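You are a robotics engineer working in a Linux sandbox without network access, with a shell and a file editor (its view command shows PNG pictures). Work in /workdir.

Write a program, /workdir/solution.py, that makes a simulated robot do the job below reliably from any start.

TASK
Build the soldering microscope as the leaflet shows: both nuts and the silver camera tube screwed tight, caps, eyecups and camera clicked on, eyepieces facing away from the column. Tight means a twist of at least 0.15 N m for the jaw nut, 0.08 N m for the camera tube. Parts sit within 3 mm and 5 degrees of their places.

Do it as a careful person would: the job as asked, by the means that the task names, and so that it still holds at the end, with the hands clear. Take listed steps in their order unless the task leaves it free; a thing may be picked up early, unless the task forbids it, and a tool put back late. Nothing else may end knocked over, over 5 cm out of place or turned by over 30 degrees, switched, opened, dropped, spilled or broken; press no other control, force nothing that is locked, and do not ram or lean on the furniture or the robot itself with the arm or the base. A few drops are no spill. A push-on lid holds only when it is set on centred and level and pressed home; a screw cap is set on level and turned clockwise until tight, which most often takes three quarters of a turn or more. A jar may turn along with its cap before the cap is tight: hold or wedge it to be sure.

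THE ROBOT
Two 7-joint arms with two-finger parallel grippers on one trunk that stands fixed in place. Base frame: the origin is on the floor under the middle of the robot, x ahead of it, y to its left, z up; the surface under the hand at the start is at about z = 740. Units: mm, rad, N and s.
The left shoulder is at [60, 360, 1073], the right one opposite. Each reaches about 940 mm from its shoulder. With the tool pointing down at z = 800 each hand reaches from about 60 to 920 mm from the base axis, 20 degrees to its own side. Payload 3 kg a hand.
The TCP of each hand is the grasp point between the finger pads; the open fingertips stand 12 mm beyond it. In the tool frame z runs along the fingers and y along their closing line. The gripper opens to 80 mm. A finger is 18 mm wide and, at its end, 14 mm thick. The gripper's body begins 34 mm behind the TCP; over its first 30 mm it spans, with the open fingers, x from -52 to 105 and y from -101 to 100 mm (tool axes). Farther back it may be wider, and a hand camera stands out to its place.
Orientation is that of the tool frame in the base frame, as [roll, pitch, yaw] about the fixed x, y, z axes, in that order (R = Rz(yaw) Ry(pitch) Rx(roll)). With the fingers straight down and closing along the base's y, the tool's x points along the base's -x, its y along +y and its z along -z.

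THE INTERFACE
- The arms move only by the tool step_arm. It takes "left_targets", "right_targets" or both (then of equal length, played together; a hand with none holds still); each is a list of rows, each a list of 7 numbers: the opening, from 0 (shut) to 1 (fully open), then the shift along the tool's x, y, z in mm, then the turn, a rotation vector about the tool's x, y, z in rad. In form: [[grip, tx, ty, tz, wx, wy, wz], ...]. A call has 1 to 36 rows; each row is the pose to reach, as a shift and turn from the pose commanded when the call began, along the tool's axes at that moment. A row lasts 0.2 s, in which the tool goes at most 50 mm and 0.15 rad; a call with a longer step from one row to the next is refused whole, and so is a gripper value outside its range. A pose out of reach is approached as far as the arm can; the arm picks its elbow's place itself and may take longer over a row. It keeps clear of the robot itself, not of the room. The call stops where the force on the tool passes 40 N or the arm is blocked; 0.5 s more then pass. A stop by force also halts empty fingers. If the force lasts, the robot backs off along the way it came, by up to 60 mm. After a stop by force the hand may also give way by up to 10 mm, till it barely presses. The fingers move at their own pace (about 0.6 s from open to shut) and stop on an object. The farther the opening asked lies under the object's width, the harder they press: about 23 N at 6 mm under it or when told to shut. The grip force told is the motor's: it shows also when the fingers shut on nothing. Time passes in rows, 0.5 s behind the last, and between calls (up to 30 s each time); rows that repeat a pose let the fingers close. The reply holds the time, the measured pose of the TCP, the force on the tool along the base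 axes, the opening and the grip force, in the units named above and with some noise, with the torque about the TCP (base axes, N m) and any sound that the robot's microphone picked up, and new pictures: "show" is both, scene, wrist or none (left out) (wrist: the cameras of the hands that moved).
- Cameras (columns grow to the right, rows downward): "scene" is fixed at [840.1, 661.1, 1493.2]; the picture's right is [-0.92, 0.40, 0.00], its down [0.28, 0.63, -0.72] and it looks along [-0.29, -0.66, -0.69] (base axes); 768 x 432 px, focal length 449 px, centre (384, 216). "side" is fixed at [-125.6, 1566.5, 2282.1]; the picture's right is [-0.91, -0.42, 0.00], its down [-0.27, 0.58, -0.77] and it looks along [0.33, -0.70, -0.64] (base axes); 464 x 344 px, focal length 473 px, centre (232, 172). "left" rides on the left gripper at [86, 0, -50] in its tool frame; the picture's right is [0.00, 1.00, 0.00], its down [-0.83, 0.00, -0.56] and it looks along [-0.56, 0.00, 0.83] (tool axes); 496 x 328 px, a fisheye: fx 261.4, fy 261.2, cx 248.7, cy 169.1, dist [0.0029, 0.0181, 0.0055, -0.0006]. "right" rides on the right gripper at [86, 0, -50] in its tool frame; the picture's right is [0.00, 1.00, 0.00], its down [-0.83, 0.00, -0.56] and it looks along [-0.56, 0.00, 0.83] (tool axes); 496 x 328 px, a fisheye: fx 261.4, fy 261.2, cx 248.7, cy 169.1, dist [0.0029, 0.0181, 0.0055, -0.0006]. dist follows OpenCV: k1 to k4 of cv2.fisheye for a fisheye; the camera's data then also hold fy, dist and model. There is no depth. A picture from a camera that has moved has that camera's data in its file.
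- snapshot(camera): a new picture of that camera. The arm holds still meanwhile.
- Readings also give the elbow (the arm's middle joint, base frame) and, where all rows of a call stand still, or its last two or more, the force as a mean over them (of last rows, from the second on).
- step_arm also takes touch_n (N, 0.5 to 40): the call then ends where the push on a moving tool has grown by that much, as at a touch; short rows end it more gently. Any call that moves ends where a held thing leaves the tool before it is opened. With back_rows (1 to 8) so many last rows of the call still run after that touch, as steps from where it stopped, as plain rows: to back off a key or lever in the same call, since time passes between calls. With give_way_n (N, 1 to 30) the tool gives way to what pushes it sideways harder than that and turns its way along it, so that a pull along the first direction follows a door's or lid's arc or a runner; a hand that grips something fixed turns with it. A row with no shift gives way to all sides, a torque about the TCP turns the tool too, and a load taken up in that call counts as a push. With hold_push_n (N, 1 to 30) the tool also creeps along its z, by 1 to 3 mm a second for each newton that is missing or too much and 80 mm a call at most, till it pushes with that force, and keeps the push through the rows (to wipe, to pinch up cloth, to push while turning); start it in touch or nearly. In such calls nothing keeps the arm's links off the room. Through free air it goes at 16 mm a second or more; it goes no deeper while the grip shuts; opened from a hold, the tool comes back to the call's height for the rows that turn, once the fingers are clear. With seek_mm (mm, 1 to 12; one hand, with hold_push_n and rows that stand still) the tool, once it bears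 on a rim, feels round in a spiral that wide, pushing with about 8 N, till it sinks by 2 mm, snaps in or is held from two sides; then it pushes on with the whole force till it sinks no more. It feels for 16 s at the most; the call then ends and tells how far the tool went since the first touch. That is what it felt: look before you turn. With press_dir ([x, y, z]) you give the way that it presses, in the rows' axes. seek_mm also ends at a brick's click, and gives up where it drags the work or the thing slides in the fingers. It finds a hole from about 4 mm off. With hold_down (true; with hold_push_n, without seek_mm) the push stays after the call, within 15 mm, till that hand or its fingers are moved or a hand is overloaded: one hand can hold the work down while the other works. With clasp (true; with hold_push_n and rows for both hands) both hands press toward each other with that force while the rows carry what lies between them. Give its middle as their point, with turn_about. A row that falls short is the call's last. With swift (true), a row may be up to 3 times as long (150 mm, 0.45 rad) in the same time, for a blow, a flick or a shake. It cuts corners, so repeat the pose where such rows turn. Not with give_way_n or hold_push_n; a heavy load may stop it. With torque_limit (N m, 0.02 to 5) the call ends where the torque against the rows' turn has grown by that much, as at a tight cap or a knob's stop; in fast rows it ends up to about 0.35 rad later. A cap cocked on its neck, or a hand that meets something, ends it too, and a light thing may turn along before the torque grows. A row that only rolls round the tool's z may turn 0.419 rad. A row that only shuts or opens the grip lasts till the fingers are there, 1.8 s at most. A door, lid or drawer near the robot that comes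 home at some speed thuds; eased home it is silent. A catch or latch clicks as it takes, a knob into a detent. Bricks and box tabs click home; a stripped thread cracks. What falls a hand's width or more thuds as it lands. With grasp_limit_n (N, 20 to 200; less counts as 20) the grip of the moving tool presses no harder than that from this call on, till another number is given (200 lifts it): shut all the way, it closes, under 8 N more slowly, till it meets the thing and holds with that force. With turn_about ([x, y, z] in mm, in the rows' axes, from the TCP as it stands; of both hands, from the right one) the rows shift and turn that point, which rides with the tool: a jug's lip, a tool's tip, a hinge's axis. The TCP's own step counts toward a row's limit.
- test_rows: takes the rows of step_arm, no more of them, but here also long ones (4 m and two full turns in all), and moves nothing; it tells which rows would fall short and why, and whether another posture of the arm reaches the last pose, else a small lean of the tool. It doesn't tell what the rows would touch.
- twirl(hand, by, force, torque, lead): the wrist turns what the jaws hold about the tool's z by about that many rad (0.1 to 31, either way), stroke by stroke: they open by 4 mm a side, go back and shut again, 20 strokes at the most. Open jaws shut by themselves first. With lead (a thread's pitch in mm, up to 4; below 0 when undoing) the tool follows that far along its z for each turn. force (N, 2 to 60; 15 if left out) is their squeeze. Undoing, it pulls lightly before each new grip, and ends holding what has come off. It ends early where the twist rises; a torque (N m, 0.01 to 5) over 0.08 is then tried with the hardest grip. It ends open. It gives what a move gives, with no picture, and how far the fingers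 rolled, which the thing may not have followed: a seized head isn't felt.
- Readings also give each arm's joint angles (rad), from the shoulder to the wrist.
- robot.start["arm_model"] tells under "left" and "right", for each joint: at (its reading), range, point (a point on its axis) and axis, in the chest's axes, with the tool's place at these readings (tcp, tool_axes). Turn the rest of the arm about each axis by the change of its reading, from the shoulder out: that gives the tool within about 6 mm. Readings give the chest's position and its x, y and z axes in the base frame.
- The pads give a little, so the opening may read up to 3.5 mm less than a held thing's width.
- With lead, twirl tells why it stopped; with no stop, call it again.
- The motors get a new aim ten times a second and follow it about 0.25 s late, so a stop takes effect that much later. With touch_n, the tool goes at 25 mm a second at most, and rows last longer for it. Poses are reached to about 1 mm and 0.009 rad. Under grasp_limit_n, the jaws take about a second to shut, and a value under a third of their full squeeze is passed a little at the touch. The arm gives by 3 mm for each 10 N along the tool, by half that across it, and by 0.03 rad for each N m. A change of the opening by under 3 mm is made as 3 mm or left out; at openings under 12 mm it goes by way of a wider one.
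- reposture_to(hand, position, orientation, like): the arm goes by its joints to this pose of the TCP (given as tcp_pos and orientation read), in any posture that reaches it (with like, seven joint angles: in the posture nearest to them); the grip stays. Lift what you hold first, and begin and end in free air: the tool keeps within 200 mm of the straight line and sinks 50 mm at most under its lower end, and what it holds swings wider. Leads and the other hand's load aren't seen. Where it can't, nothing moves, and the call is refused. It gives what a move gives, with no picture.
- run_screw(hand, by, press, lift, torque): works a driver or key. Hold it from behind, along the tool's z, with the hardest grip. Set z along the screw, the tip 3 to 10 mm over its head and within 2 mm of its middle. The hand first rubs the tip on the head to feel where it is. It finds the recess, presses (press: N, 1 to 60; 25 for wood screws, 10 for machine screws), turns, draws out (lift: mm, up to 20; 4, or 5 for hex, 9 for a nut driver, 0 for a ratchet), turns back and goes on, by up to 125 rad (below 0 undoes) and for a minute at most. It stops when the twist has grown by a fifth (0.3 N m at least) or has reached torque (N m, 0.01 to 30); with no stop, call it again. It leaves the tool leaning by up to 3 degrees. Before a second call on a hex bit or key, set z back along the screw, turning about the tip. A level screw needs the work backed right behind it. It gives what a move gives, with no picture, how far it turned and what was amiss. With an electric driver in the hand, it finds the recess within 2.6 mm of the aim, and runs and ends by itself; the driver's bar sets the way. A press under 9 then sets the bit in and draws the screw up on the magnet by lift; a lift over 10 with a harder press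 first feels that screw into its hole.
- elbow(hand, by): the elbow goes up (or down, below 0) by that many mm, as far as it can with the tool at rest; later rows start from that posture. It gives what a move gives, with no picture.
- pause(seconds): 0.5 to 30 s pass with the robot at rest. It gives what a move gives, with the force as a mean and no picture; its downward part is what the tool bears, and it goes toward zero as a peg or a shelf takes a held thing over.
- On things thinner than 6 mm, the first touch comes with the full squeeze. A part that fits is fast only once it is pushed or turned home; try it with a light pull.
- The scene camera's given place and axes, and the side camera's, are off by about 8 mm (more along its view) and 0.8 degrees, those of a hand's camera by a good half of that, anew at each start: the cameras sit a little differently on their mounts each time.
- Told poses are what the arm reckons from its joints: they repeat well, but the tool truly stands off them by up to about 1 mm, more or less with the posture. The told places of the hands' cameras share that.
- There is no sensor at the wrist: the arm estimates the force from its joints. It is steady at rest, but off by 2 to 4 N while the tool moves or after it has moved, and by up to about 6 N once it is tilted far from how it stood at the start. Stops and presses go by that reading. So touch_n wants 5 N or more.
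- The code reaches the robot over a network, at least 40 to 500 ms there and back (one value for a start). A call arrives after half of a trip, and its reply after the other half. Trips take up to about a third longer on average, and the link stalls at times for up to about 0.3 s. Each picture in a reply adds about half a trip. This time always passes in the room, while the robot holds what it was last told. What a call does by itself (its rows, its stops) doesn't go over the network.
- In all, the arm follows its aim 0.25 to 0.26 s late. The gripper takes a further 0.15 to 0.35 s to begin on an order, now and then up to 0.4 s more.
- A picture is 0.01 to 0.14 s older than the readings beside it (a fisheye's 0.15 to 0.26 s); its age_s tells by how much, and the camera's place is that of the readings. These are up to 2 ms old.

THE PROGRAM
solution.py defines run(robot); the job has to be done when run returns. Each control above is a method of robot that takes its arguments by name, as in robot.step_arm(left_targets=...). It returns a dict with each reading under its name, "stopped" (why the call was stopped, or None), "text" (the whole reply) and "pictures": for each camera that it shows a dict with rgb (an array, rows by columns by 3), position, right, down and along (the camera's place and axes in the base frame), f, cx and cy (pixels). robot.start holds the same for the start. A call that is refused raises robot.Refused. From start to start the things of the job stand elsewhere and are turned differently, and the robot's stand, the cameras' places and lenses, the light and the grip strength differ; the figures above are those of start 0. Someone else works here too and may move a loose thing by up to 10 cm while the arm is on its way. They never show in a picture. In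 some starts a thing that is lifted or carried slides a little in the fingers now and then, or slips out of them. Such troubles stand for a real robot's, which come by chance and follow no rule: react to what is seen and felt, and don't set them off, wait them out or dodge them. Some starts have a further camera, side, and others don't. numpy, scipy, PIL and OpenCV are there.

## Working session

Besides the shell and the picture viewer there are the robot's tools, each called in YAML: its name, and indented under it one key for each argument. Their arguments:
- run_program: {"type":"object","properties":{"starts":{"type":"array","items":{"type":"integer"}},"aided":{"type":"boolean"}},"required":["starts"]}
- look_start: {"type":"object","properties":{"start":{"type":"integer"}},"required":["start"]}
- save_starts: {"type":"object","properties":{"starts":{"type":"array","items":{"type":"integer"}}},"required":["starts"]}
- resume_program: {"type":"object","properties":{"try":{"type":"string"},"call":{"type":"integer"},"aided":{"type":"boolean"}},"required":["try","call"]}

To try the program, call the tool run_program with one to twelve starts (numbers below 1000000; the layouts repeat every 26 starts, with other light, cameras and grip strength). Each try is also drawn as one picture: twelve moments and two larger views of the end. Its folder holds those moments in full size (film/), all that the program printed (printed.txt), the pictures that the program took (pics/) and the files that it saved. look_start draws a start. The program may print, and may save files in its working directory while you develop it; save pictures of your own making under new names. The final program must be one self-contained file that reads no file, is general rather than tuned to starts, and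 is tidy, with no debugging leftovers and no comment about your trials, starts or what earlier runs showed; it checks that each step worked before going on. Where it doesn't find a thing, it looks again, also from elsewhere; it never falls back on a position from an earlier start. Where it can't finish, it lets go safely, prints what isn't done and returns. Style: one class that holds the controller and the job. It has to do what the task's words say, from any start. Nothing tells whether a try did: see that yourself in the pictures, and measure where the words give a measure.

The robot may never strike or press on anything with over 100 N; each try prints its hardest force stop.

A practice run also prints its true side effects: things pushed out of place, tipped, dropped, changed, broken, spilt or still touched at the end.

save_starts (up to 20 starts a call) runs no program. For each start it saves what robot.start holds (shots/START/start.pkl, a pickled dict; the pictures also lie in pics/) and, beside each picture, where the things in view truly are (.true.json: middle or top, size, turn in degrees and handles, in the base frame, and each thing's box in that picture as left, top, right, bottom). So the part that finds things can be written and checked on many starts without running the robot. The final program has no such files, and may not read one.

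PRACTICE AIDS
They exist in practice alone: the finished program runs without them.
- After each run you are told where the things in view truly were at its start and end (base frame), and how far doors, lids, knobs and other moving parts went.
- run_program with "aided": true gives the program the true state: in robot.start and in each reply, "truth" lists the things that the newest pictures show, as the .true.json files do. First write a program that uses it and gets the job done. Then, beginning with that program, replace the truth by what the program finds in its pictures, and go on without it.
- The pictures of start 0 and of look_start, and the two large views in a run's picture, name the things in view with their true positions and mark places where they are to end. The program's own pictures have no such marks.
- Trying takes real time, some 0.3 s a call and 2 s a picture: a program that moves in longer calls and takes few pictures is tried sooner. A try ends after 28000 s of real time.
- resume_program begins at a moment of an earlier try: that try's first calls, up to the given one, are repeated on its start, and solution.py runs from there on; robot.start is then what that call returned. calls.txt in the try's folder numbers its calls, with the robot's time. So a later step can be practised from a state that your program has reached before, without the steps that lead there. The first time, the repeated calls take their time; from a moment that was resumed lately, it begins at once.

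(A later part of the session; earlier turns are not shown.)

```bash
cd /workdir && ls dev tools runs | head -120 && wc -l dev/*.py solution.py
```

```text
dev:
aid.py
ba2.pkl
c0_head.py
c1_kin.py
c2_solid.py
c3_view.py
c4_hand.py
c5_parts.py
c6_fit.py
c7_search.py
c8_plan.py
dims.py
e1.py
e2.py
e3.py
e4.py
e5.py
j1_core.py
j2_see.py
j3_plan.py
j4_hands.py
j5_screw.py
j6_job.py
lib0.py
log.py
old
r1.py
r2.py
r3.py
r4.py

runs:
003_start0
004_start0
005_start19
006_start3
007_start0
007_start1
008_start15
008_start19
008_start2
008_start22
008_start24
008_start3
008_start4
008_start5
008_start6
008_start7
008_start8
008_start9
009_start0
010_start0
011_start0
012_start0
013_start0
014_start0
015_start0
016_start0
017_start0
018_start0
019_start0
020_start0
021_start0
022_start0
023_start0
024_start0
025_start0
026_start0
027_start0
028_start10
028_start11
028_start12
028_start13
028_start14
028_start16
028_start17
028_start18
029_start10
030_start10
031_start1
031_start13
031_start17
031_start20
031_start21
031_start23
031_start24
031_start25
031_start3
031_start36
032_start52
032_start54
032_start57
032_start59
033_start104
033_start105
033_start106
033_start107
033_start108
033_start109
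033_start110
033_start111
033_start112
033_start122
034_start104
034_start106
034_start107
034_start122
035_start113
035_start114
035_start115
035_start116
036_start0
037_start0
037_start2
038_start117
038_start118
038_start119
039_start120
039_start121
    14 dev/aid.py
   100 dev/c0_head.py
    81 dev/c1_kin.py
   172 dev/c2_solid.py
   130 dev/c3_view.py
    59 dev/c4_hand.py
   286 dev/c5_parts.py
   167 dev/c6_fit.py
   116 dev/c7_search.py
    92 dev/c8_plan.py
    52 dev/dims.py
    15 dev/e1.py
    41 dev/e2.py
    58 dev/e3.py
    39 dev/e4.py
    22 dev/e5.py
   240 dev/j1_core.py
   187 dev/j2_see.py
   187 dev/j3_plan.py
   341 dev/j4_hands.py
   150 dev/j5_screw.py
   114 dev/j6_job.py
    41 dev/lib0.py
    84 dev/log.py
    15 dev/r1.py
    28 dev/r2.py
    19 dev/r3.py
    27 dev/r4.py
  2504 solution.py
  5381 total
```

```bash
cd /workdir && cat dev/j3_plan.py
```

```text
    # ------------------------------------------------------------ choosing a grasp

    def stances(self, hand, grip, poses, way, scene, shape=join()):
        """The cheapest of the part's poses for a hand with that grip, which comes and goes by a way.

        The part's shape is given where it may itself be in the way of the open hand.
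        """
        body, fingers = hand_points(opening_for(grip))
        best = SimpleNamespace(cost=np.inf)
        for T in poses:
            tool = T @ grip.T
            lowest = min(apply(tool, body)[:, 2].min(), apply(tool, fingers)[:, 2].min())
            if tool[2, 2] > 0.3 or lowest < TABLE_Z or not len(arm_postures(self.arms[hand], tool, 0.1)):
                continue
            path = np.array([shifted(tool, way * share) for share in (0, 0.07, 0.2, 0.45, 0.7, 1)])
            scene_now = join(scene, self.arms[hand].pedestal, placed(shape, T))
            body_gap = carried_clearance(body, path, scene_now).min()
            finger_gap = carried_clearance(fingers, path[:4], scene_now).min()
            cost = (max(22 - body_gap, 0) ** 2 / 150 + max(5 - finger_gap, 0) ** 2 / 15
                    + 0.75 * angle_between(way, -tool[:3, 2]) ** 2)
            if body_gap < 2.5 or finger_gap < 0.5 or cost > best.cost:
                continue
            low_cost, low = self.posture(hand, tool, scene, pull=0.02)
            if cost + low_cost < best.cost:
                high_cost, high = self.posture(hand, path[-1], scene, low, 1.0)
                cost += max(low_cost, (low_cost + high_cost) / 2)
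                if cost < best.cost:
                    best = SimpleNamespace(cost=cost, hand=hand, grip=grip, T=T, way=way, high=path[-1], q=high)
        return best

    def best_stance(self, options, poses, way, scene):
        """The cheapest hand and grip for a part that stays where it is."""
        return min((self.stances(hand, grip, poses, way, scene) for grip in options for hand in HANDS),
                   key=lambda stance: stance.cost)

    def plan(self, things, goals, way, away=(), most=MOST_AWKWARD, enough=0.0):
        """The cheapest choice of a thing, a hand and a grip to take it to one of the goal poses, or
        one that is cheap enough, if there is one with some other things out of the way."""
        best = SimpleNamespace(cost=most, thing=None)
        for slant, thing in product((None, SLANTED_LIFT), things):
            scene = self.scene(thing, *away)
            lift = slant if slant is not None else HOVER * UP if thing.lift is None else thing.lift
            if slant is not None and (best.thing or thing.lift is not None or not lifts_clear(thing, lift, scene)):
                continue
            shape = SHAPES[thing.kind] if thing.down else join()
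            for grip in sorted(grips_for(thing), key=lambda grip: grip.cost + grip.tilt ** 2):
                starts = grasp_poses(thing, grip.skew)
                for hand in HANDS if max(grip.cost + 0.4, enough) < best.cost else ():
                    take = self.stances(hand, grip, starts, lift, scene, shape)
                    if grip.cost + take.cost < best.cost:
                        put = self.stances(hand, grip, goals, way, scene, shape)
                        cost = grip.cost + take.cost + put.cost
                        if cost < best.cost:
                            best = SimpleNamespace(cost=cost, thing=thing, take=take, put=put, meeting=None)
        return best if best.thing else None

    def meeting(self, take, put, turn):
        """Stances in free air, each from its own side, in which a part passes from hand to hand."""
        scene, found = self.scene(), []
        places = self.chance.uniform((380, -130, 950), (620, 130, 1250), (600, 3))
        for place, spin in zip(places, Rotation.random(len(places), self.chance).as_matrix()):
            poses = frame(spin.T, place), frame(spin.T, place) @ turn
            ways = [-MEETING_WAY * (T @ stance.grip.T)[:3, 2] for T, stance in zip(poses, (take, put))]
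            if all(unit(way)[1] * self.arms[stance.hand].side > 0.45 for way, stance in zip(ways, (take, put))):
                found.append([self.stances(stance.hand, stance.grip, [T], way, scene)
                              for T, way, stance in zip(poses, ways, (take, put))])
        return min((pair for pair in found if pair[0].cost + pair[1].cost < 4),
                   key=lambda pair: pair[0].cost + pair[1].cost, default=None)

    def plan_hand_over(self, thing, goals, away=()):
        """A plan in which one hand takes a part and the other puts it at one of the goal poses."""
        def options(grips, poses):
            found = [self.stances(hand, grip, poses, HOVER * UP, scene, SHAPES[thing.kind])
                     for grip, hand in product(grips, HANDS) if not grip.skew]
            return [stance for stance in found if stance.cost < MOST_AWKWARD]

        scene = self.scene(thing, *away)
        takes = options(grips_for(thing), grasp_poses(thing))
        pairs = product(takes, options(grips_for(thing), goals) if takes else [])
        for take, put in sorted(pairs, key=lambda pair: sum(stance.cost + stance.grip.cost for stance in pair)):
            for turn in symmetries(thing.kind)[::1 if KIT[thing.kind].turns else 6] if take.hand != put.hand else ():
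                if hands_clear(take.grip, put.grip, turn) and hands_clear(put.grip, take.grip, inverse(turn)):
                    meeting = self.meeting(take, put, turn)
                    if meeting:
                        return SimpleNamespace(cost=take.cost + put.cost, thing=thing, take=take, put=put, meeting=meeting)

    def roomy_places(self, thing):
        """The places on the bench where a hand has most room, also once the microscope stands."""
        grid = bench_grid((self.bounds[0] + 45, 760, -400, 400), 15).reshape(-1, 3)
        scene = join(self.scene(thing)[1:], *microscope(self.built["base"].T))
        room = np.minimum(distances(scene, grid + 5 * UP) + 65,
                          distances(scene[tops(scene) > TABLE_Z + 36], grid + 36 * UP)).clip(0, 140)
        far = np.linalg.norm(grid - thing.T[:3, 3], axis=1)
        room -= 0.1 * abs(grid[:, 0] - 560) + 0.03 * far + 100 * (far < 100)
        for _ in range(5):
            place = grid[room.argmax()]
            room[np.linalg.norm(grid - place, axis=1) < 70] = -1e3
            yield place

    def rests(self, thing, down):
        """For each roomy place the part as it might lie there, in each turn for which there is room."""
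        way, scene = lie(thing.kind, down), self.scene(thing)[1:]
        for place in self.roomy_places(thing):
            rests = [SimpleNamespace(kind=thing.kind, T=pose(*place, yaw) @ way.rest, lift=None, down=down)
                     for yaw in (np.arange(0, 2 * PI / way.turns, PI / 4) if way.turns else [0])]
            yield [there for there in rests if distances(scene, surface_points(solids_of(there), 15)).min() > 20]

    def upright_rests(self, thing):
        """The same for the part upright. The head and the board can only go back on their racks."""
        if thing.kind not in ("head", "board"):
            return self.rests(thing, FOOT if KIT[thing.kind].rack else None)
        return [[SimpleNamespace(kind=thing.kind, T=rack.T @ KIT[thing.kind].rest, lift=None, down=None)]
                for rack in self.racks(thing.kind) if thing.down]

    def plan_aside(self, thing, away=(), goals=None, way=None):
        """A plan that stands a part at a roomy place, from where it can go on to the goals.

        Where one hand cannot turn a fallen part so far, it is passed to the other.
        """
        upright = []
        for rests in self.upright_rests(thing):
            poses = [T for there in rests if goals is None or self.plan([there], goals, way, [thing], enough=5)
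                     for T in grasp_poses(there)]
            plan = poses and thing.down != TOP and self.plan(
                [thing], [each for T in poses for each in landings(thing, T)], HOVER * UP, away, MOST_AWKWARD + 3)
            if plan:
                return plan
            upright += poses
        return self.plan_hand_over(thing, upright, away) if thing.down and upright else None

    def plan_shift(self, thing, away=()):
        """A plan that takes a fallen part as it lies to a roomy place, in a chance turn."""
        for rests in filter(None, self.rests(thing, thing.down)):
            plan = self.plan([thing], grasp_poses(self.chance.choice(rests)), HOVER * UP, away, MOST_AWKWARD + 3)
            if plan:
                return plan

    def loose(self, kind=None):
        return [thing for thing in self.things
                if thing.kind in GRIPS and thing.support is None and kind in (None, thing.kind)]

    def set_aside(self, thing, goals=None, way=None, keep=()):
        """Moves a part to a roomy place, or else the neighbour that is in the way of it."""
        def gap(other):
            return distances(solids_of(other), thing.T[:3, 3])

        def plan_without(away):
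            if thing.down in (None, FOOT):
                return self.plan_aside(thing, away, goals, way) or thing.down and self.plan_shift(thing, away)
            return self.plan_shift(thing, away)

        keep = [thing, *keep]
        neighbours = sorted((other for other in self.loose() if other.kind not in ("head", "board")
                             and gap(other) < 170 and not any(other is kept for kept in keep)),
                            key=lambda other: (other.kind == "column", gap(other)))
        plan = plan_without([])
        if plan:
            return self.carry(plan)
        for count, neighbour in enumerate(neighbours, 1):
            if goals and self.plan([thing], goals, way, neighbours[:count]) or plan_without(neighbours[:count]):
                return self.set_aside(neighbour, keep=keep)
        raise RuntimeError(f"no hand can get at the {thing.kind}")

    def cost_by_then(self, thing, step):
        """How awkward a loose part will be to take at its step, if the microscope is near it by then."""
        before = STEPS[:STEPS.index(step)]
        grown = join(*microscope(self.built["base"].T)[:len(before) + 1])
        if KIT[thing.kind].rack or distances(grown, thing.T[:3, 3]) > 220:
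            return 0.0
        gone = [other for earlier in before for other in self.loose(earlier.kind)]
        scene, cost = join(self.scene(thing, *gone), grown), np.inf
        for grip, hand in product(GRIPS[thing.kind], HANDS):
            if cost > 3:
                stance = self.stances(hand, grip, grasp_poses(thing, grip.skew), HOVER * UP, scene)
                cost = min(cost, grip.cost + stance.cost)
        return cost

    def make_room(self):
        """Sets aside the parts that will be hard to take once the microscope has grown."""
        for step in STEPS:
            self.account_for_parts()
            for thing in self.loose(step.kind):
                cost = self.cost_by_then(thing, step)
                plan = cost > 3 and self.plan_aside(thing)
                if plan and plan.cost < cost - 1:
                    self.carry(plan)
```

```bash
cd /workdir && cat dev/j6_job.py; cat tools/mc.py
```

```text
    # ------------------------------------------------------------ the job

    def recover(self):
        """Brings the hands into free air, and puts back what they hold."""
        for hand in HANDS:
            thing, stance = self.held[hand], self.stance[hand]
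            if thing and not self.holds(hand):
                self.held[hand] = None
                self.forget(thing, self.tool(hand)[:3, 3])
            if stance:
                if not self.held[hand] and self.opening[hand] < opening_for(stance.grip):
                    self.glide(hand, opening=opening_for(stance.grip))
                self.back_off(hand)
        for thing in filter(None, list(self.held.values())):
            self.set_down(thing.origin)

    def persist(self, action, *arguments):
        """Tries an action again and again, each time from a safe state."""
        for tries_left in range(5, -1, -1):
            try:
                self.recover()
                return action(*arguments)
            except RuntimeError as trouble:
                self.note("TROUBLE", trouble)
                if not tries_left:
                    raise

    def goals(self, step, hover=LOW_HOVER):
        """The poses in which a step's part may be seated, and the way back from there."""
        goal = self.built[step.support].T @ step.seat
        return [goal @ turn for turn in symmetries(step.kind)], goal[:3, 2] * (step.lead + hover)

    def plan_step(self, step, things):
        return self.plan(things, *self.goals(step, SEAT_HOVER)) or self.plan(things, *self.goals(step))

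    def easy_head_turn(self, step, things):
        """The head's angle from straight at which a part is easiest to bring to its eye tube, if any."""
        head, costs = self.built["head"], {}
        for askew in (0.0, -0.35, 0.35, -0.7, 0.7):
            turn = head.T @ pose(yaw=self.head_error(askew)) @ inverse(head.T)
            self.move(head, turn)
            plan = self.plan_step(step, things)
            self.move(head, inverse(turn))
            if plan:
                costs[askew] = plan.cost + 2 * abs(askew)
        return min(costs, key=costs.get, default=None)

    def prepare(self, step):
        """A plan for a step. Till there is one, the head is turned or parts are set aside."""
        for _ in range(6):
            self.account_for_parts()
            things = self.loose(step.kind)
            things = ([thing for thing in things if thing.lift is not None]
                      or [thing for thing in things if thing.down] or things)
            plan = things[0].down not in (None, FOOT) and self.plan_aside(things[0])
            if plan:
                self.carry(plan)
                continue
            plan = self.plan_step(step, things)
            if plan:
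                return plan
            askew = self.easy_head_turn(step, things) if step.kind in ("eyepiece", "cup") else None
            if askew is None:
                self.set_aside(things[0], *self.goals(step))
            else:
                self.turn_head(askew)
        raise RuntimeError(f"no hand can bring the {step.name} to its place")

    def do(self, step):
        if step.name not in self.built:
            if step.kind in ("holder", "column", "arm", "head"):
                self.make_room()
            plan = self.prepare(step)
            self.pick(plan)
            self.put(plan, step)
        thing = self.built[step.name]
        if step.thread and not thing.fast:
            self.screw(step)
        if step is STEPS[-1]:
            self.locate_head(next(hand for hand in HANDS if self.stance[hand]))
        if step.kind == "tube" or step is STEPS[-1]:
            self.turn_head()

    def rest(self):
        for hand in HANDS:
            self.park(hand)

    def let_go(self, hand):
        """Sets what a hand holds down on whatever is under it."""
        self.glide(hand, shifted(self.aim[hand], UP * (TABLE_Z - self.aim[hand][2, 3])), step=5, touch_n=8)
        self.glide(hand, opening=FULLY_OPEN)
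        self.glide(hand, shifted(self.aim[hand], HOVER * UP))

    def build(self):
        done = 0
        try:
            self.persist(self.survey)
            for step in STEPS:
                self.persist(self.do, step)
                done += 1
        except (RuntimeError, LookupError) as trouble:
            print(f"Stopped, as {trouble}. Not done: {', '.join(step.name for step in STEPS[done:])}.")
        try:
            self.persist(self.rest)
        except RuntimeError as trouble:
            print(f"The arms are not parked, as {trouble}.")
            for hand in filter(self.held.get, HANDS):
                with suppress(RuntimeError):
                    self.let_go(hand)


def run(robot):
    MicroscopeBuilder(robot).build()
import sys
exec(open('/workdir/tools/mock.py').read())
RUNS=sorted(os.path.dirname(f) for f in glob.glob('/workdir/runs/039_*/ck_second_cup.pkl')+glob.glob('/workdir/runs/040_*/ck_second_cup.pkl'))
def case(seed):
    rng=np.random.default_rng(seed); run=RUNS[rng.integers(len(RUNS))]; st=STEPS[1+rng.integers(len(STEPS)-1)]
    b=from_ck(f'{run}/ck_{st.name.replace(" ","_")}.pkl'); t=b.loose(st.kind)[0]
    ways=FALLS[st.kind][0]+([] if KIT[st.kind].rack else [None]); down=ways[rng.integers(len(ways))]; w=lie(st.kind,down); sc=b.scene(t)[1:]
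    p0,p1=t.T[:2,3].copy(),b.built[st.support].T[:2,3]; u=rng.random(); mode='pick' if u<.4 else 'way' if u<.8 else 'seat'
    for k in range(400):
        p=p0+rng.normal(0,20+k/4,2) if mode=='pick' else p0+rng.random()*(p1-p0)+rng.normal(0,40,2) if mode=='way' else p1+rng.normal(0,80,2)
        t.T=pose(*p,740,rng.uniform(0,7))@w.rest
        if distances(sc,surface_points(solids_of(t),10)).min()>0.5 and b.bounds[0]+15<p[0]<860: break
        t.T=shifted(t.T,20*UP)
        if distances(sc,surface_points(solids_of(t),10)).min()>-0.7 and (abs(apply(inverse(b.built['base'].T),np.r_[p,740])[:2])<[105,70]).all(): mode+='^'; break
    t.down=down; t.lift=None
    return b,t,st,f"{seed} {run[-3:]} {st.kind} {'U' if down is None else 'F' if down==FOOT else 'T' if down==TOP else str(down).replace(' ','')} {mode} {t.T[:2,3].round().astype(int)}"
def solve(b,t,st):
    log=[]
    def carry(p):
        log.append(('H' if p.meeting else 'A')+f"{'' if p.thing is t else '('+p.thing.kind+')'}{p.take.hand[0]}{p.take.grip.tilt/DEG:.0f}/{p.put.grip.tilt/DEG:.0f}:{p.cost:.1f}")
        x=p.thing
        if x.down and (p.put.T[2,2]<0.9): x.T=p.put.T; log[-1]='S'+log[-1][1:]
        elif x.down: x.T=p.put.T if x.kind in('head','board') else pose(*p.put.T[:2,3],740,heading(p.put.T))@lie(x.kind,FOOT if KIT[x.kind].rack else None).rest; x.down=FOOT if x.kind=='column' or (x.kind in('head','board') and p.put.T[2,3]<743) else None
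        else: x.T=p.put.T
    def turn(askew=0):
        h=b.built['head']; b.move(h,h.T@pose(yaw=b.head_error(askew))@inverse(h.T)); log.append(f'turn{askew}')
    b.carry,b.account_for_parts,b.turn_head=carry,lambda:None,turn
    for other in b.loose(st.kind):
        if other is not t and t.down is None: other.kind_=other.kind; other.support=other
    for k in range(2):
        try: p=b.prepare(st); log.append(f'ok{p.cost:.1f}'); break
        except RuntimeError as e: log.append('FAIL' if k else 'again')
    return ' '.join(log)
if __name__=='__main__' and sys.argv[0].endswith('mc.py'):
    seeds=range(*map(int,sys.argv[1].split(':'))) if ':' in sys.argv[1] else map(int,sys.argv[1:])
    for seed in seeds:
        b,t,st,label=case(seed); t0=time.process_time()
        print(label,'->',solve(b,t,st),f'{time.process_time()-t0:.0f}s',flush=True)
```

```bash
cd /workdir && cat dev/c5_parts.py
```

```text
# ---------------------------------------------------------------- the kit

SIDES = (-1, 1)
EYE_TUBES = [pose(-47.5, 31 * side, 116, pitch=-35 * DEG) for side in SIDES]
FOOT, TOP, FLANK = (0, 0, -1), (0, 0, 1), (1, 0, 0)

SHAPES = {
    "base": join(
        solid("cream", (240, 170), 0, 17), solid("cream", (230, 160), 17, 20, drawn=False),
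        solid("cream", (44.2, 44.2), 20, 70, pose(85), (21.3, 21.3)),
        *[solid("metal", 2.8, 20, 27.7, pose(-25, 68 * side)) for side in SIDES]),
    "holder": join(
        solid("blue", (153.7, 51.7), 0, 11.9), solid("blue", (63.5, 22), 11.9, 17.8),
        *[join(solid("blue", (28, 34.7), 11.9, 19.8, pose(45.75 * side)),
               solid("blue", (38.6, 3.6), 11.9, 21.5, pose(40.45 * side, 19.15)),
               solid("blue", (38.6, 3.6), 11.9, 21.5, pose(40.45 * side, -19.15)),
               solid("metal", 3.0, 19.8, 35.5, pose(47 * side)),
               solid("black", 3.2, 11.9, 12, pose(68 * side))) for side in SIDES]),
    "board": join(solid("green", (61.8, 33.9), 0, 1.7), solid("metal", (24, 34), 1.7, 4.1)),
    "tray": join(
        solid("cyan", (61.4, 59.6), 0, 3),
        *[solid("cyan", (5.3, 53.3), 3, 11.9, pose(19 * side)) for side in SIDES]),
    "jaw": join(
        solid("metal", (23.7, 33.9), 0, 10, pose(-0.2)),
        solid("metal", (10.8, 33.9), -4.1, 0, pose(15.85, 0, 6.6, pitch=39 * DEG)),
        solid("metal", (8.4, 33.9), 0, 3.2, pose(15.85)), solid("black", 3.3, -0.1, 10.1)),
    "nut": join(solid("black", 7.0, 0, 4, bore=3.1, drawn=False), solid("black", 11.8, 4, 14, bore=3.1)),
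    "column": solid("metal", (20, 20), 0, 200),
    "block": solid("foam", (64, 64), 0, 35, bore=(24.5, 24.5)),
    "sleeve": solid("black", 18.1, 0, 70, bore=14.4),
    "arm": join(
        solid("cream", (40.2, 40.2), 0, 58, bore=(22, 22)),
        solid("cream", (35.5, 35.7), 0.5, 43.5, pose(-37.85)),
        solid("cream", (25, 31.8), 0, 14.6, pose(-68.1)),
        solid("cream", 35.1, 0, 15.9, pose(-110), 27.1),
        *[solid("black", 13.6, 22, 36, pose(-39, 0, 28, roll=side * PI / 2)) for side in SIDES]),
    "cap": join(
        solid("black", (27.6, 27.6), 0, 12, bore=(20.2, 20.2)), solid("black", (27.6, 27.6), 12, 16),
        solid("shadow", (20.2, 20.2), 11.9, 12, drawn=False)),
    "ring": join(solid("white", 26.1, 0, 26.2, bore=21.2), solid("white", 29.7, 26.2, 36.5, bore=21.2)),
    "lens": join(
        solid("black", 20.1, 0, 18.2), solid("black", 25.8, 18.2, 29, bore=16.15),
        solid("red", 25.85, 21.3, 24.4, bore=25.0), solid("glass", 16.8, -0.1, 0, drawn=False)),
    "head": join(
        solid("black", 15.5, 0, 22, drawn=False), solid("cream", 27.8, 22, 66.5),
        solid("black", 28.65, 36.4, 52.3), solid("cream", (64, 49.8), 64.4, 96.1, pose(5.1)),
        solid("metal", 8.9, 96.1, 96.5, pose(19.1)), solid("metal", 5.5, 96.5, 103, pose(19.1), drawn=False),
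        *[join(solid("black", 14.8, -21.8, 0, tube, 12.3), solid("cream", 17.05, -49, -21.8, tube))
          for tube in EYE_TUBES]),
    "stand": solid("foam", 42.0, 0, 24, bore=18.0),
    "tube": join(
        solid("metal", 13.4, 0, 34.1), solid("hollow", 9.25, -0.2, 0),
        solid("black", 8.8, 34.1, 34.3), solid("black", 4.3, 40.7, 40.9),
        *[solid("black", 8.45 - 0.68 * k, 34.3 + k, 35.3 + k, drawn=False) for k in range(6)]),
    "camera": join(
        solid("black", 16, 0, 8.2, bore=9.3, drawn=False), solid("red", 21.85, 8.2, 35.3),
        solid("black", 15.9, 37.3, 37.5)),
    "eyepiece": join(
        solid("metal", 11.2, 0, 19.2), solid("black", 14.55, 19.2, 40),
        solid("black", 11.85, 40, 46.8), solid("glass", 8.8, 46.8, 47)),
    "cup": join(
        solid("black", 15.9, 0, 10, bore=12.6), solid("black", 17.9, 10, 13.9, bore=12.6),
        solid("black", 17.9, 13.9, 16.7, bore=17.8)),
    "leaflet": join(solid("white", (2, 420), 0, 297, pose(1, pitch=29 * DEG)),
                    solid("unknown", (300, 400), 0, 12, pose(160), drawn=False)),
}


def part(count, turns, rest=np.eye(4), rack=None, alike=1):
    """How many there are, in how many turns it is the same (0 if round), how it lies ready on the
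    bench and on what, and in how many turns it might be mistaken for itself."""
    return SimpleNamespace(count=count, turns=turns, rest=rest, rack=rack, alike=alike)


KIT = {
    "base": part(1, 1, alike=2), "leaflet": part(1, 1, alike=2), "holder": part(1, 2),
    "arm": part(1, 1), "head": part(1, 1, pose(z=4), "stand"), "column": part(1, 4, pose(z=5), "block"),
    "board": part(1, 2, pose(z=12), "tray", 4), "ring": part(1, 0), "lens": part(1, 0),
    "camera": part(1, 0), "sleeve": part(1, 0), "eyepiece": part(2, 0), "cup": part(2, 0),
    "cap": part(1, 4), "nut": part(2, 0), "jaw": part(2, 1, alike=4),
    "tube": part(1, 0, pose(-17, 0, 13.4, pitch=PI / 2), alike=2),
}


def ready_shape(kind):
    """A part as it lies ready on the bench, with its rack."""
    entry = KIT[kind]
    return join(placed(SHAPES[kind], entry.rest), *([SHAPES[entry.rack]] if entry.rack else []))


def lie(kind, down=None):
    """A part on the bench: ready, or fallen so that this direction of its own points down."""
    entry = KIT[kind]
    if down is None:
        return SimpleNamespace(shape=ready_shape(kind), rest=entry.rest, rack=entry.rack, down=None,
                               turns=entry.turns or int(entry.alike > 1), alike=entry.alike)
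    rest = pose(pitch=angle_between(down, FOOT)) @ pose(yaw=-np.arctan2(down[1], down[0]))
    points = apply(rest, surface_points(SHAPES[kind], 4))
    rest = shifted(rest, -np.r_[(points.min(0) + points.max(0))[:2] / 2, points[:, 2].min()])
    shape = placed(SHAPES[kind], rest)
    shape["drawn"] = True
    turns, alike = (entry.turns, entry.alike) if down in (FOOT, TOP) else (1, 2)
    return SimpleNamespace(shape=shape, rest=rest, rack=None, down=down, turns=turns, alike=alike)


def solids_of(thing):
    return placed(SHAPES[thing.kind], thing.T)


def symmetries(kind):
    count = KIT[kind].turns or 24
    return [pose(yaw=2 * PI * k / count) for k in range(count)]


def grips(width, z, floor, x=0.0, yaw=0.0, tilts=(0, 15, -15, 30, -30, 45, 60), cost=0.0):
    """Ways to hold a part of that width at (x, z), the fingertips staying above a floor.

    The tool leans about its closing line by each tilt; above 0 that raises the camera.
    """
    found = []
    for tilt in np.array(tilts) * DEG:
        height = max(z, floor + 12 * np.cos(tilt) + 9.3 * abs(np.sin(tilt)))
        T = pose(x, 0, height, yaw) @ TOOL_DOWN @ pose(pitch=tilt)
        found.append(SimpleNamespace(T=T, width=width, tilt=tilt, cost=cost, skew=0.0))
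    return found


def both_ways(*place, yaw=0.0, **options):
    return grips(*place, yaw=yaw, **options) + grips(*place, yaw=yaw + PI, **options)


def or_askew(square):
    """A light part may also be taken askew: the pads then turn it square."""
    return square + [SimpleNamespace(**vars(grip) | {"cost": 2.0, "skew": skew})
                     for grip in square for skew in (-0.2, 0.2)]


def end_to_end(length):
    """Ways to hold a round part that lies on its side by its two ends."""
    return [SimpleNamespace(T=pose(4.5, 0, length / 2, pitch=-PI / 2) @ pose(yaw=side * PI / 2),
                            width=length, tilt=0.0, cost=1.5, skew=0.0) for side in SIDES]


GRIPS = {
    "holder": (both_ways(51.7, 0, 1.5, 22) + both_ways(41.9, 0, 13, 31, cost=0.3)
               + both_ways(51.7, 0, 1.5, 46, cost=0.6)),
    "board": grips(33.9, 0, -4.2),
    "jaw": or_askew(both_ways(33.9, 0, 2.8)),
    "nut": grips(23.6, 0, 1.8),
    "column": grips(20, 183, 0, tilts=(0, 15, -15, 30, -30)) + grips(20, 183, 0, tilts=(38, 45, 60), cost=1.5),
    "sleeve": grips(36.2, 58, 0, tilts=(0, 30, 45, 70, 80, 90)),
    "arm": both_ways(40.2, 53, 0) + both_ways(31.8, 0, 1.5, -66, cost=0.5),
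    "cap": or_askew(grips(27.6, 0, 1.8)),
    "ring": grips(59.1, 0, 27.3),
    "lens": grips(51.7, 0, 19.8),
    "head": both_ways(54, 85, 0, 8),
    "tube": (grips(26.8, 27, 0, tilts=(0, 15, -15, 30, -30))
             + grips(26.8, 21, 0, 3.5, tilts=(45, 60, 75, 90, 105, 120))
             + grips(26.8, 21, 0, -3.5, tilts=(-45, -60, -75, -90)) + end_to_end(40.9)
             + grips(26.8, 24, 0, 11, tilts=(60,), cost=2.0) + grips(26.8, 11, 0, 11, tilts=(120,), cost=2.0)),
    "camera": grips(43.7, 27, 0),
    "eyepiece": grips(29.1, 34, 0),
    "cup": grips(35.9, 0, 3.0) + grips(35.9, 20, 0, tilts=(52,)),
}



def all_round(width, z, x=0.0, yaws=(0.0,)):
    """Ways to hold a part at (x, z) from every side, with the pads' middle or nearer their tips."""
    return [SimpleNamespace(T=pose(x, 0, z, yaw) @ TOOL_DOWN @ pose(pitch=tilt) @ pose(z=-back),
                            width=width, tilt=tilt, cost=back / 6, skew=0.0)
            for yaw, tilt, back in product(yaws, np.arange(-165, 181, 15) * DEG, (0, 5, 9))]


CROSSWISE = (-PI / 2, PI / 2)

# The directions that may point down once a part has fallen, and further ways to hold it then.
FALLS = {
    "holder": ([], []),
    "board": ([FOOT, TOP], grips(33.9, 0, 0.8, cost=1.0) + all_round(61.8, 0.3, yaws=CROSSWISE)),
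    "jaw": ([(-1, 0, 0), (0, 1, 0), (0, -1, 0), TOP],
            all_round(33.9, 5, yaws=(0, PI)) + all_round(31.9, 5, 4.1, CROSSWISE)
            + both_ways(31.9, 0, 0.5, 4.1, yaw=PI / 2, tilts=(45, 60), cost=0.5)),
    "nut": ([FLANK, TOP], all_round(23.6, 9)),
    "column": ([FLANK, FOOT], all_round(20, 115) + all_round(20, 50)[::3] + all_round(20, 170)[::3]),
    "sleeve": ([FLANK], all_round(36.2, 42) + all_round(36.2, 12) + all_round(36.2, 60)),
    "arm": ([(-0.31, 0, 0.95), (0.1, 0.84, -0.53), (0.1, -0.84, -0.53)], all_round(31.8, 7, -66, (0, PI))),
    "cap": ([FLANK, TOP], all_round(27.6, 9)),
    "ring": ([(0.99, 0, -0.14), TOP], all_round(59.1, 32) + all_round(52.2, 15)),
    "lens": ([(0.95, 0, -0.3), TOP], all_round(51.7, 23)),
    "head": ([(-0.94, 0, -0.35), (0.34, 0.92, -0.19), (0.34, -0.92, -0.19), (0.98, 0, -0.21), FOOT],
             all_round(54, 80, 8, (0, PI)) + all_round(57, 46, yaws=np.arange(12) * PI / 6)),
    "tube": ([FOOT], []),
    "camera": ([FLANK, (0.73, 0, -0.68), TOP], all_round(43.7, 23)),
    "eyepiece": ([FLANK, TOP], all_round(29.1, 31) + all_round(22.4, 3)),
    "cup": ([(0.98, 0, -0.2), TOP], all_round(35.9, 11)),
}


SQUAT = ("jaw", "nut", "cap", "ring", "lens", "camera", "cup")


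def grips_for(thing):
    return GRIPS[thing.kind] + (FALLS[thing.kind][1] if thing.down else [])


def grasp_poses(thing, skew=0.0):
    """The poses of a part that are all the same to a grip. A round part on its side is taken level."""
    T = thing.T @ pose(yaw=skew)
    if not KIT[thing.kind].turns and abs(T[2, 2]) < 0.9:
        T = T @ pose(yaw=np.arctan2(T[2, 1], T[2, 0]))
    return [T @ turn for turn in symmetries(thing.kind)]


def landings(thing, T):
    """The poses in which a part may be let go so that it settles at a pose. A squat one that has
    fallen on its side need not be turned back all the way."""
    if thing.kind not in SQUAT or thing.down in (None, FOOT):
        return [T]
    points = surface_points(SHAPES[thing.kind], 8)
    tipped = [T @ from_twist(np.r_[0, 0, 0, lean * unit(np.cross(thing.down, FOOT))]) for lean in (0, -0.3, 0.3)]
    return [shifted(each, UP * (apply(T, points)[:, 2].min() - apply(each, points)[:, 2].min())) for each in tipped]


def step(name, support, seat, lead, thread=0.0, torque=0.0, click=False):
    """A part goes to a seat on its support along its own z. It meets the support lead mm before
    the seat. Over the last mm of thread it is screwed, till it takes that torque."""
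    return SimpleNamespace(name=name, kind=name.split()[-1], support=support, seat=seat, lead=lead,
                           thread=thread, torque=torque, click=click)


STEPS = [
    step("holder", "base", pose(-25, 0, 20, PI / 2), 8),
    step("board", "holder", pose(z=17.8), 4),
    step("first jaw", "holder", pose(-47, 0, 19.8), 15.7),
    step("second jaw", "holder", pose(47, 0, 19.8, PI), 15.7),
    step("first nut", "holder", pose(-47, 0, 29.8), 5.7, thread=5.7, torque=0.15),
    step("second nut", "holder", pose(47, 0, 29.8), 5.7, thread=5.7, torque=0.15),
    step("column", "base", pose(85, 0, 20), 50),
    step("sleeve", "column", pose(z=50), 150),
    step("arm", "column", pose(z=120), 80),
    step("cap", "column", pose(z=188), 12, click=True),
    step("ring", "arm", pose(-110, 0, -10.3), 26.2),
    step("lens", "ring", pose(z=18.8), 18.2),
    step("head", "lens", pose(z=7), 22),
    step("tube", "head", pose(19.1, 0, 96.1), 7, thread=3.0, torque=0.08),
    step("camera", "tube", pose(z=34.1), 7, click=True),
    step("first eyepiece", "head", EYE_TUBES[0] @ pose(z=-19.2), 19.2),
    step("second eyepiece", "head", EYE_TUBES[1] @ pose(z=-19.2), 19.2),
    step("first cup", "first eyepiece", pose(z=40), 6.8, click=True),
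    step("second cup", "second eyepiece", pose(z=40), 6.8, click=True),
]


def microscope(base):
    """The solids of the base at this pose and of each step's part on it."""
    poses = {"base": base}
    for entry in STEPS:
        poses[entry.name] = poses[entry.support] @ entry.seat
    return [placed(SHAPES[name.split()[-1]], T) for name, T in poses.items()]


# ---------------------------------------------------------------- the room

FULLY_OPEN = 80.0
PLATE_TOP = 20
UP = np.array([0.0, 0.0, 1.0])
BENCH = solid("bench", (3000, 3000), TABLE_Z - 100, TABLE_Z, drawn=False)


def keep_out(x0, x1, y0, y1, height):
    return solid("unknown", (x1 - x0, y1 - y0), 0, height, pose((x0 + x1) / 2, (y0 + y1) / 2), drawn=False)


def layer(height):
    """The space over the bench up to a height."""
    return placed(keep_out(200, 1700, -1500, 1500, height), pose(z=TABLE_Z))


UNSEEN_ROOM = join(BENCH, layer(245), placed(keep_out(-1500, 1500, -640, -540, 1300), pose(z=TABLE_Z)))

# The walls and the other work on the bench, from the bench's near right corner.
SURROUNDINGS = join(keep_out(-1000, 2000, -110, -5, 1300), keep_out(705, 800, -100, 2000, 1300),
                    keep_out(330, 700, 1085, 2000, 400))
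```

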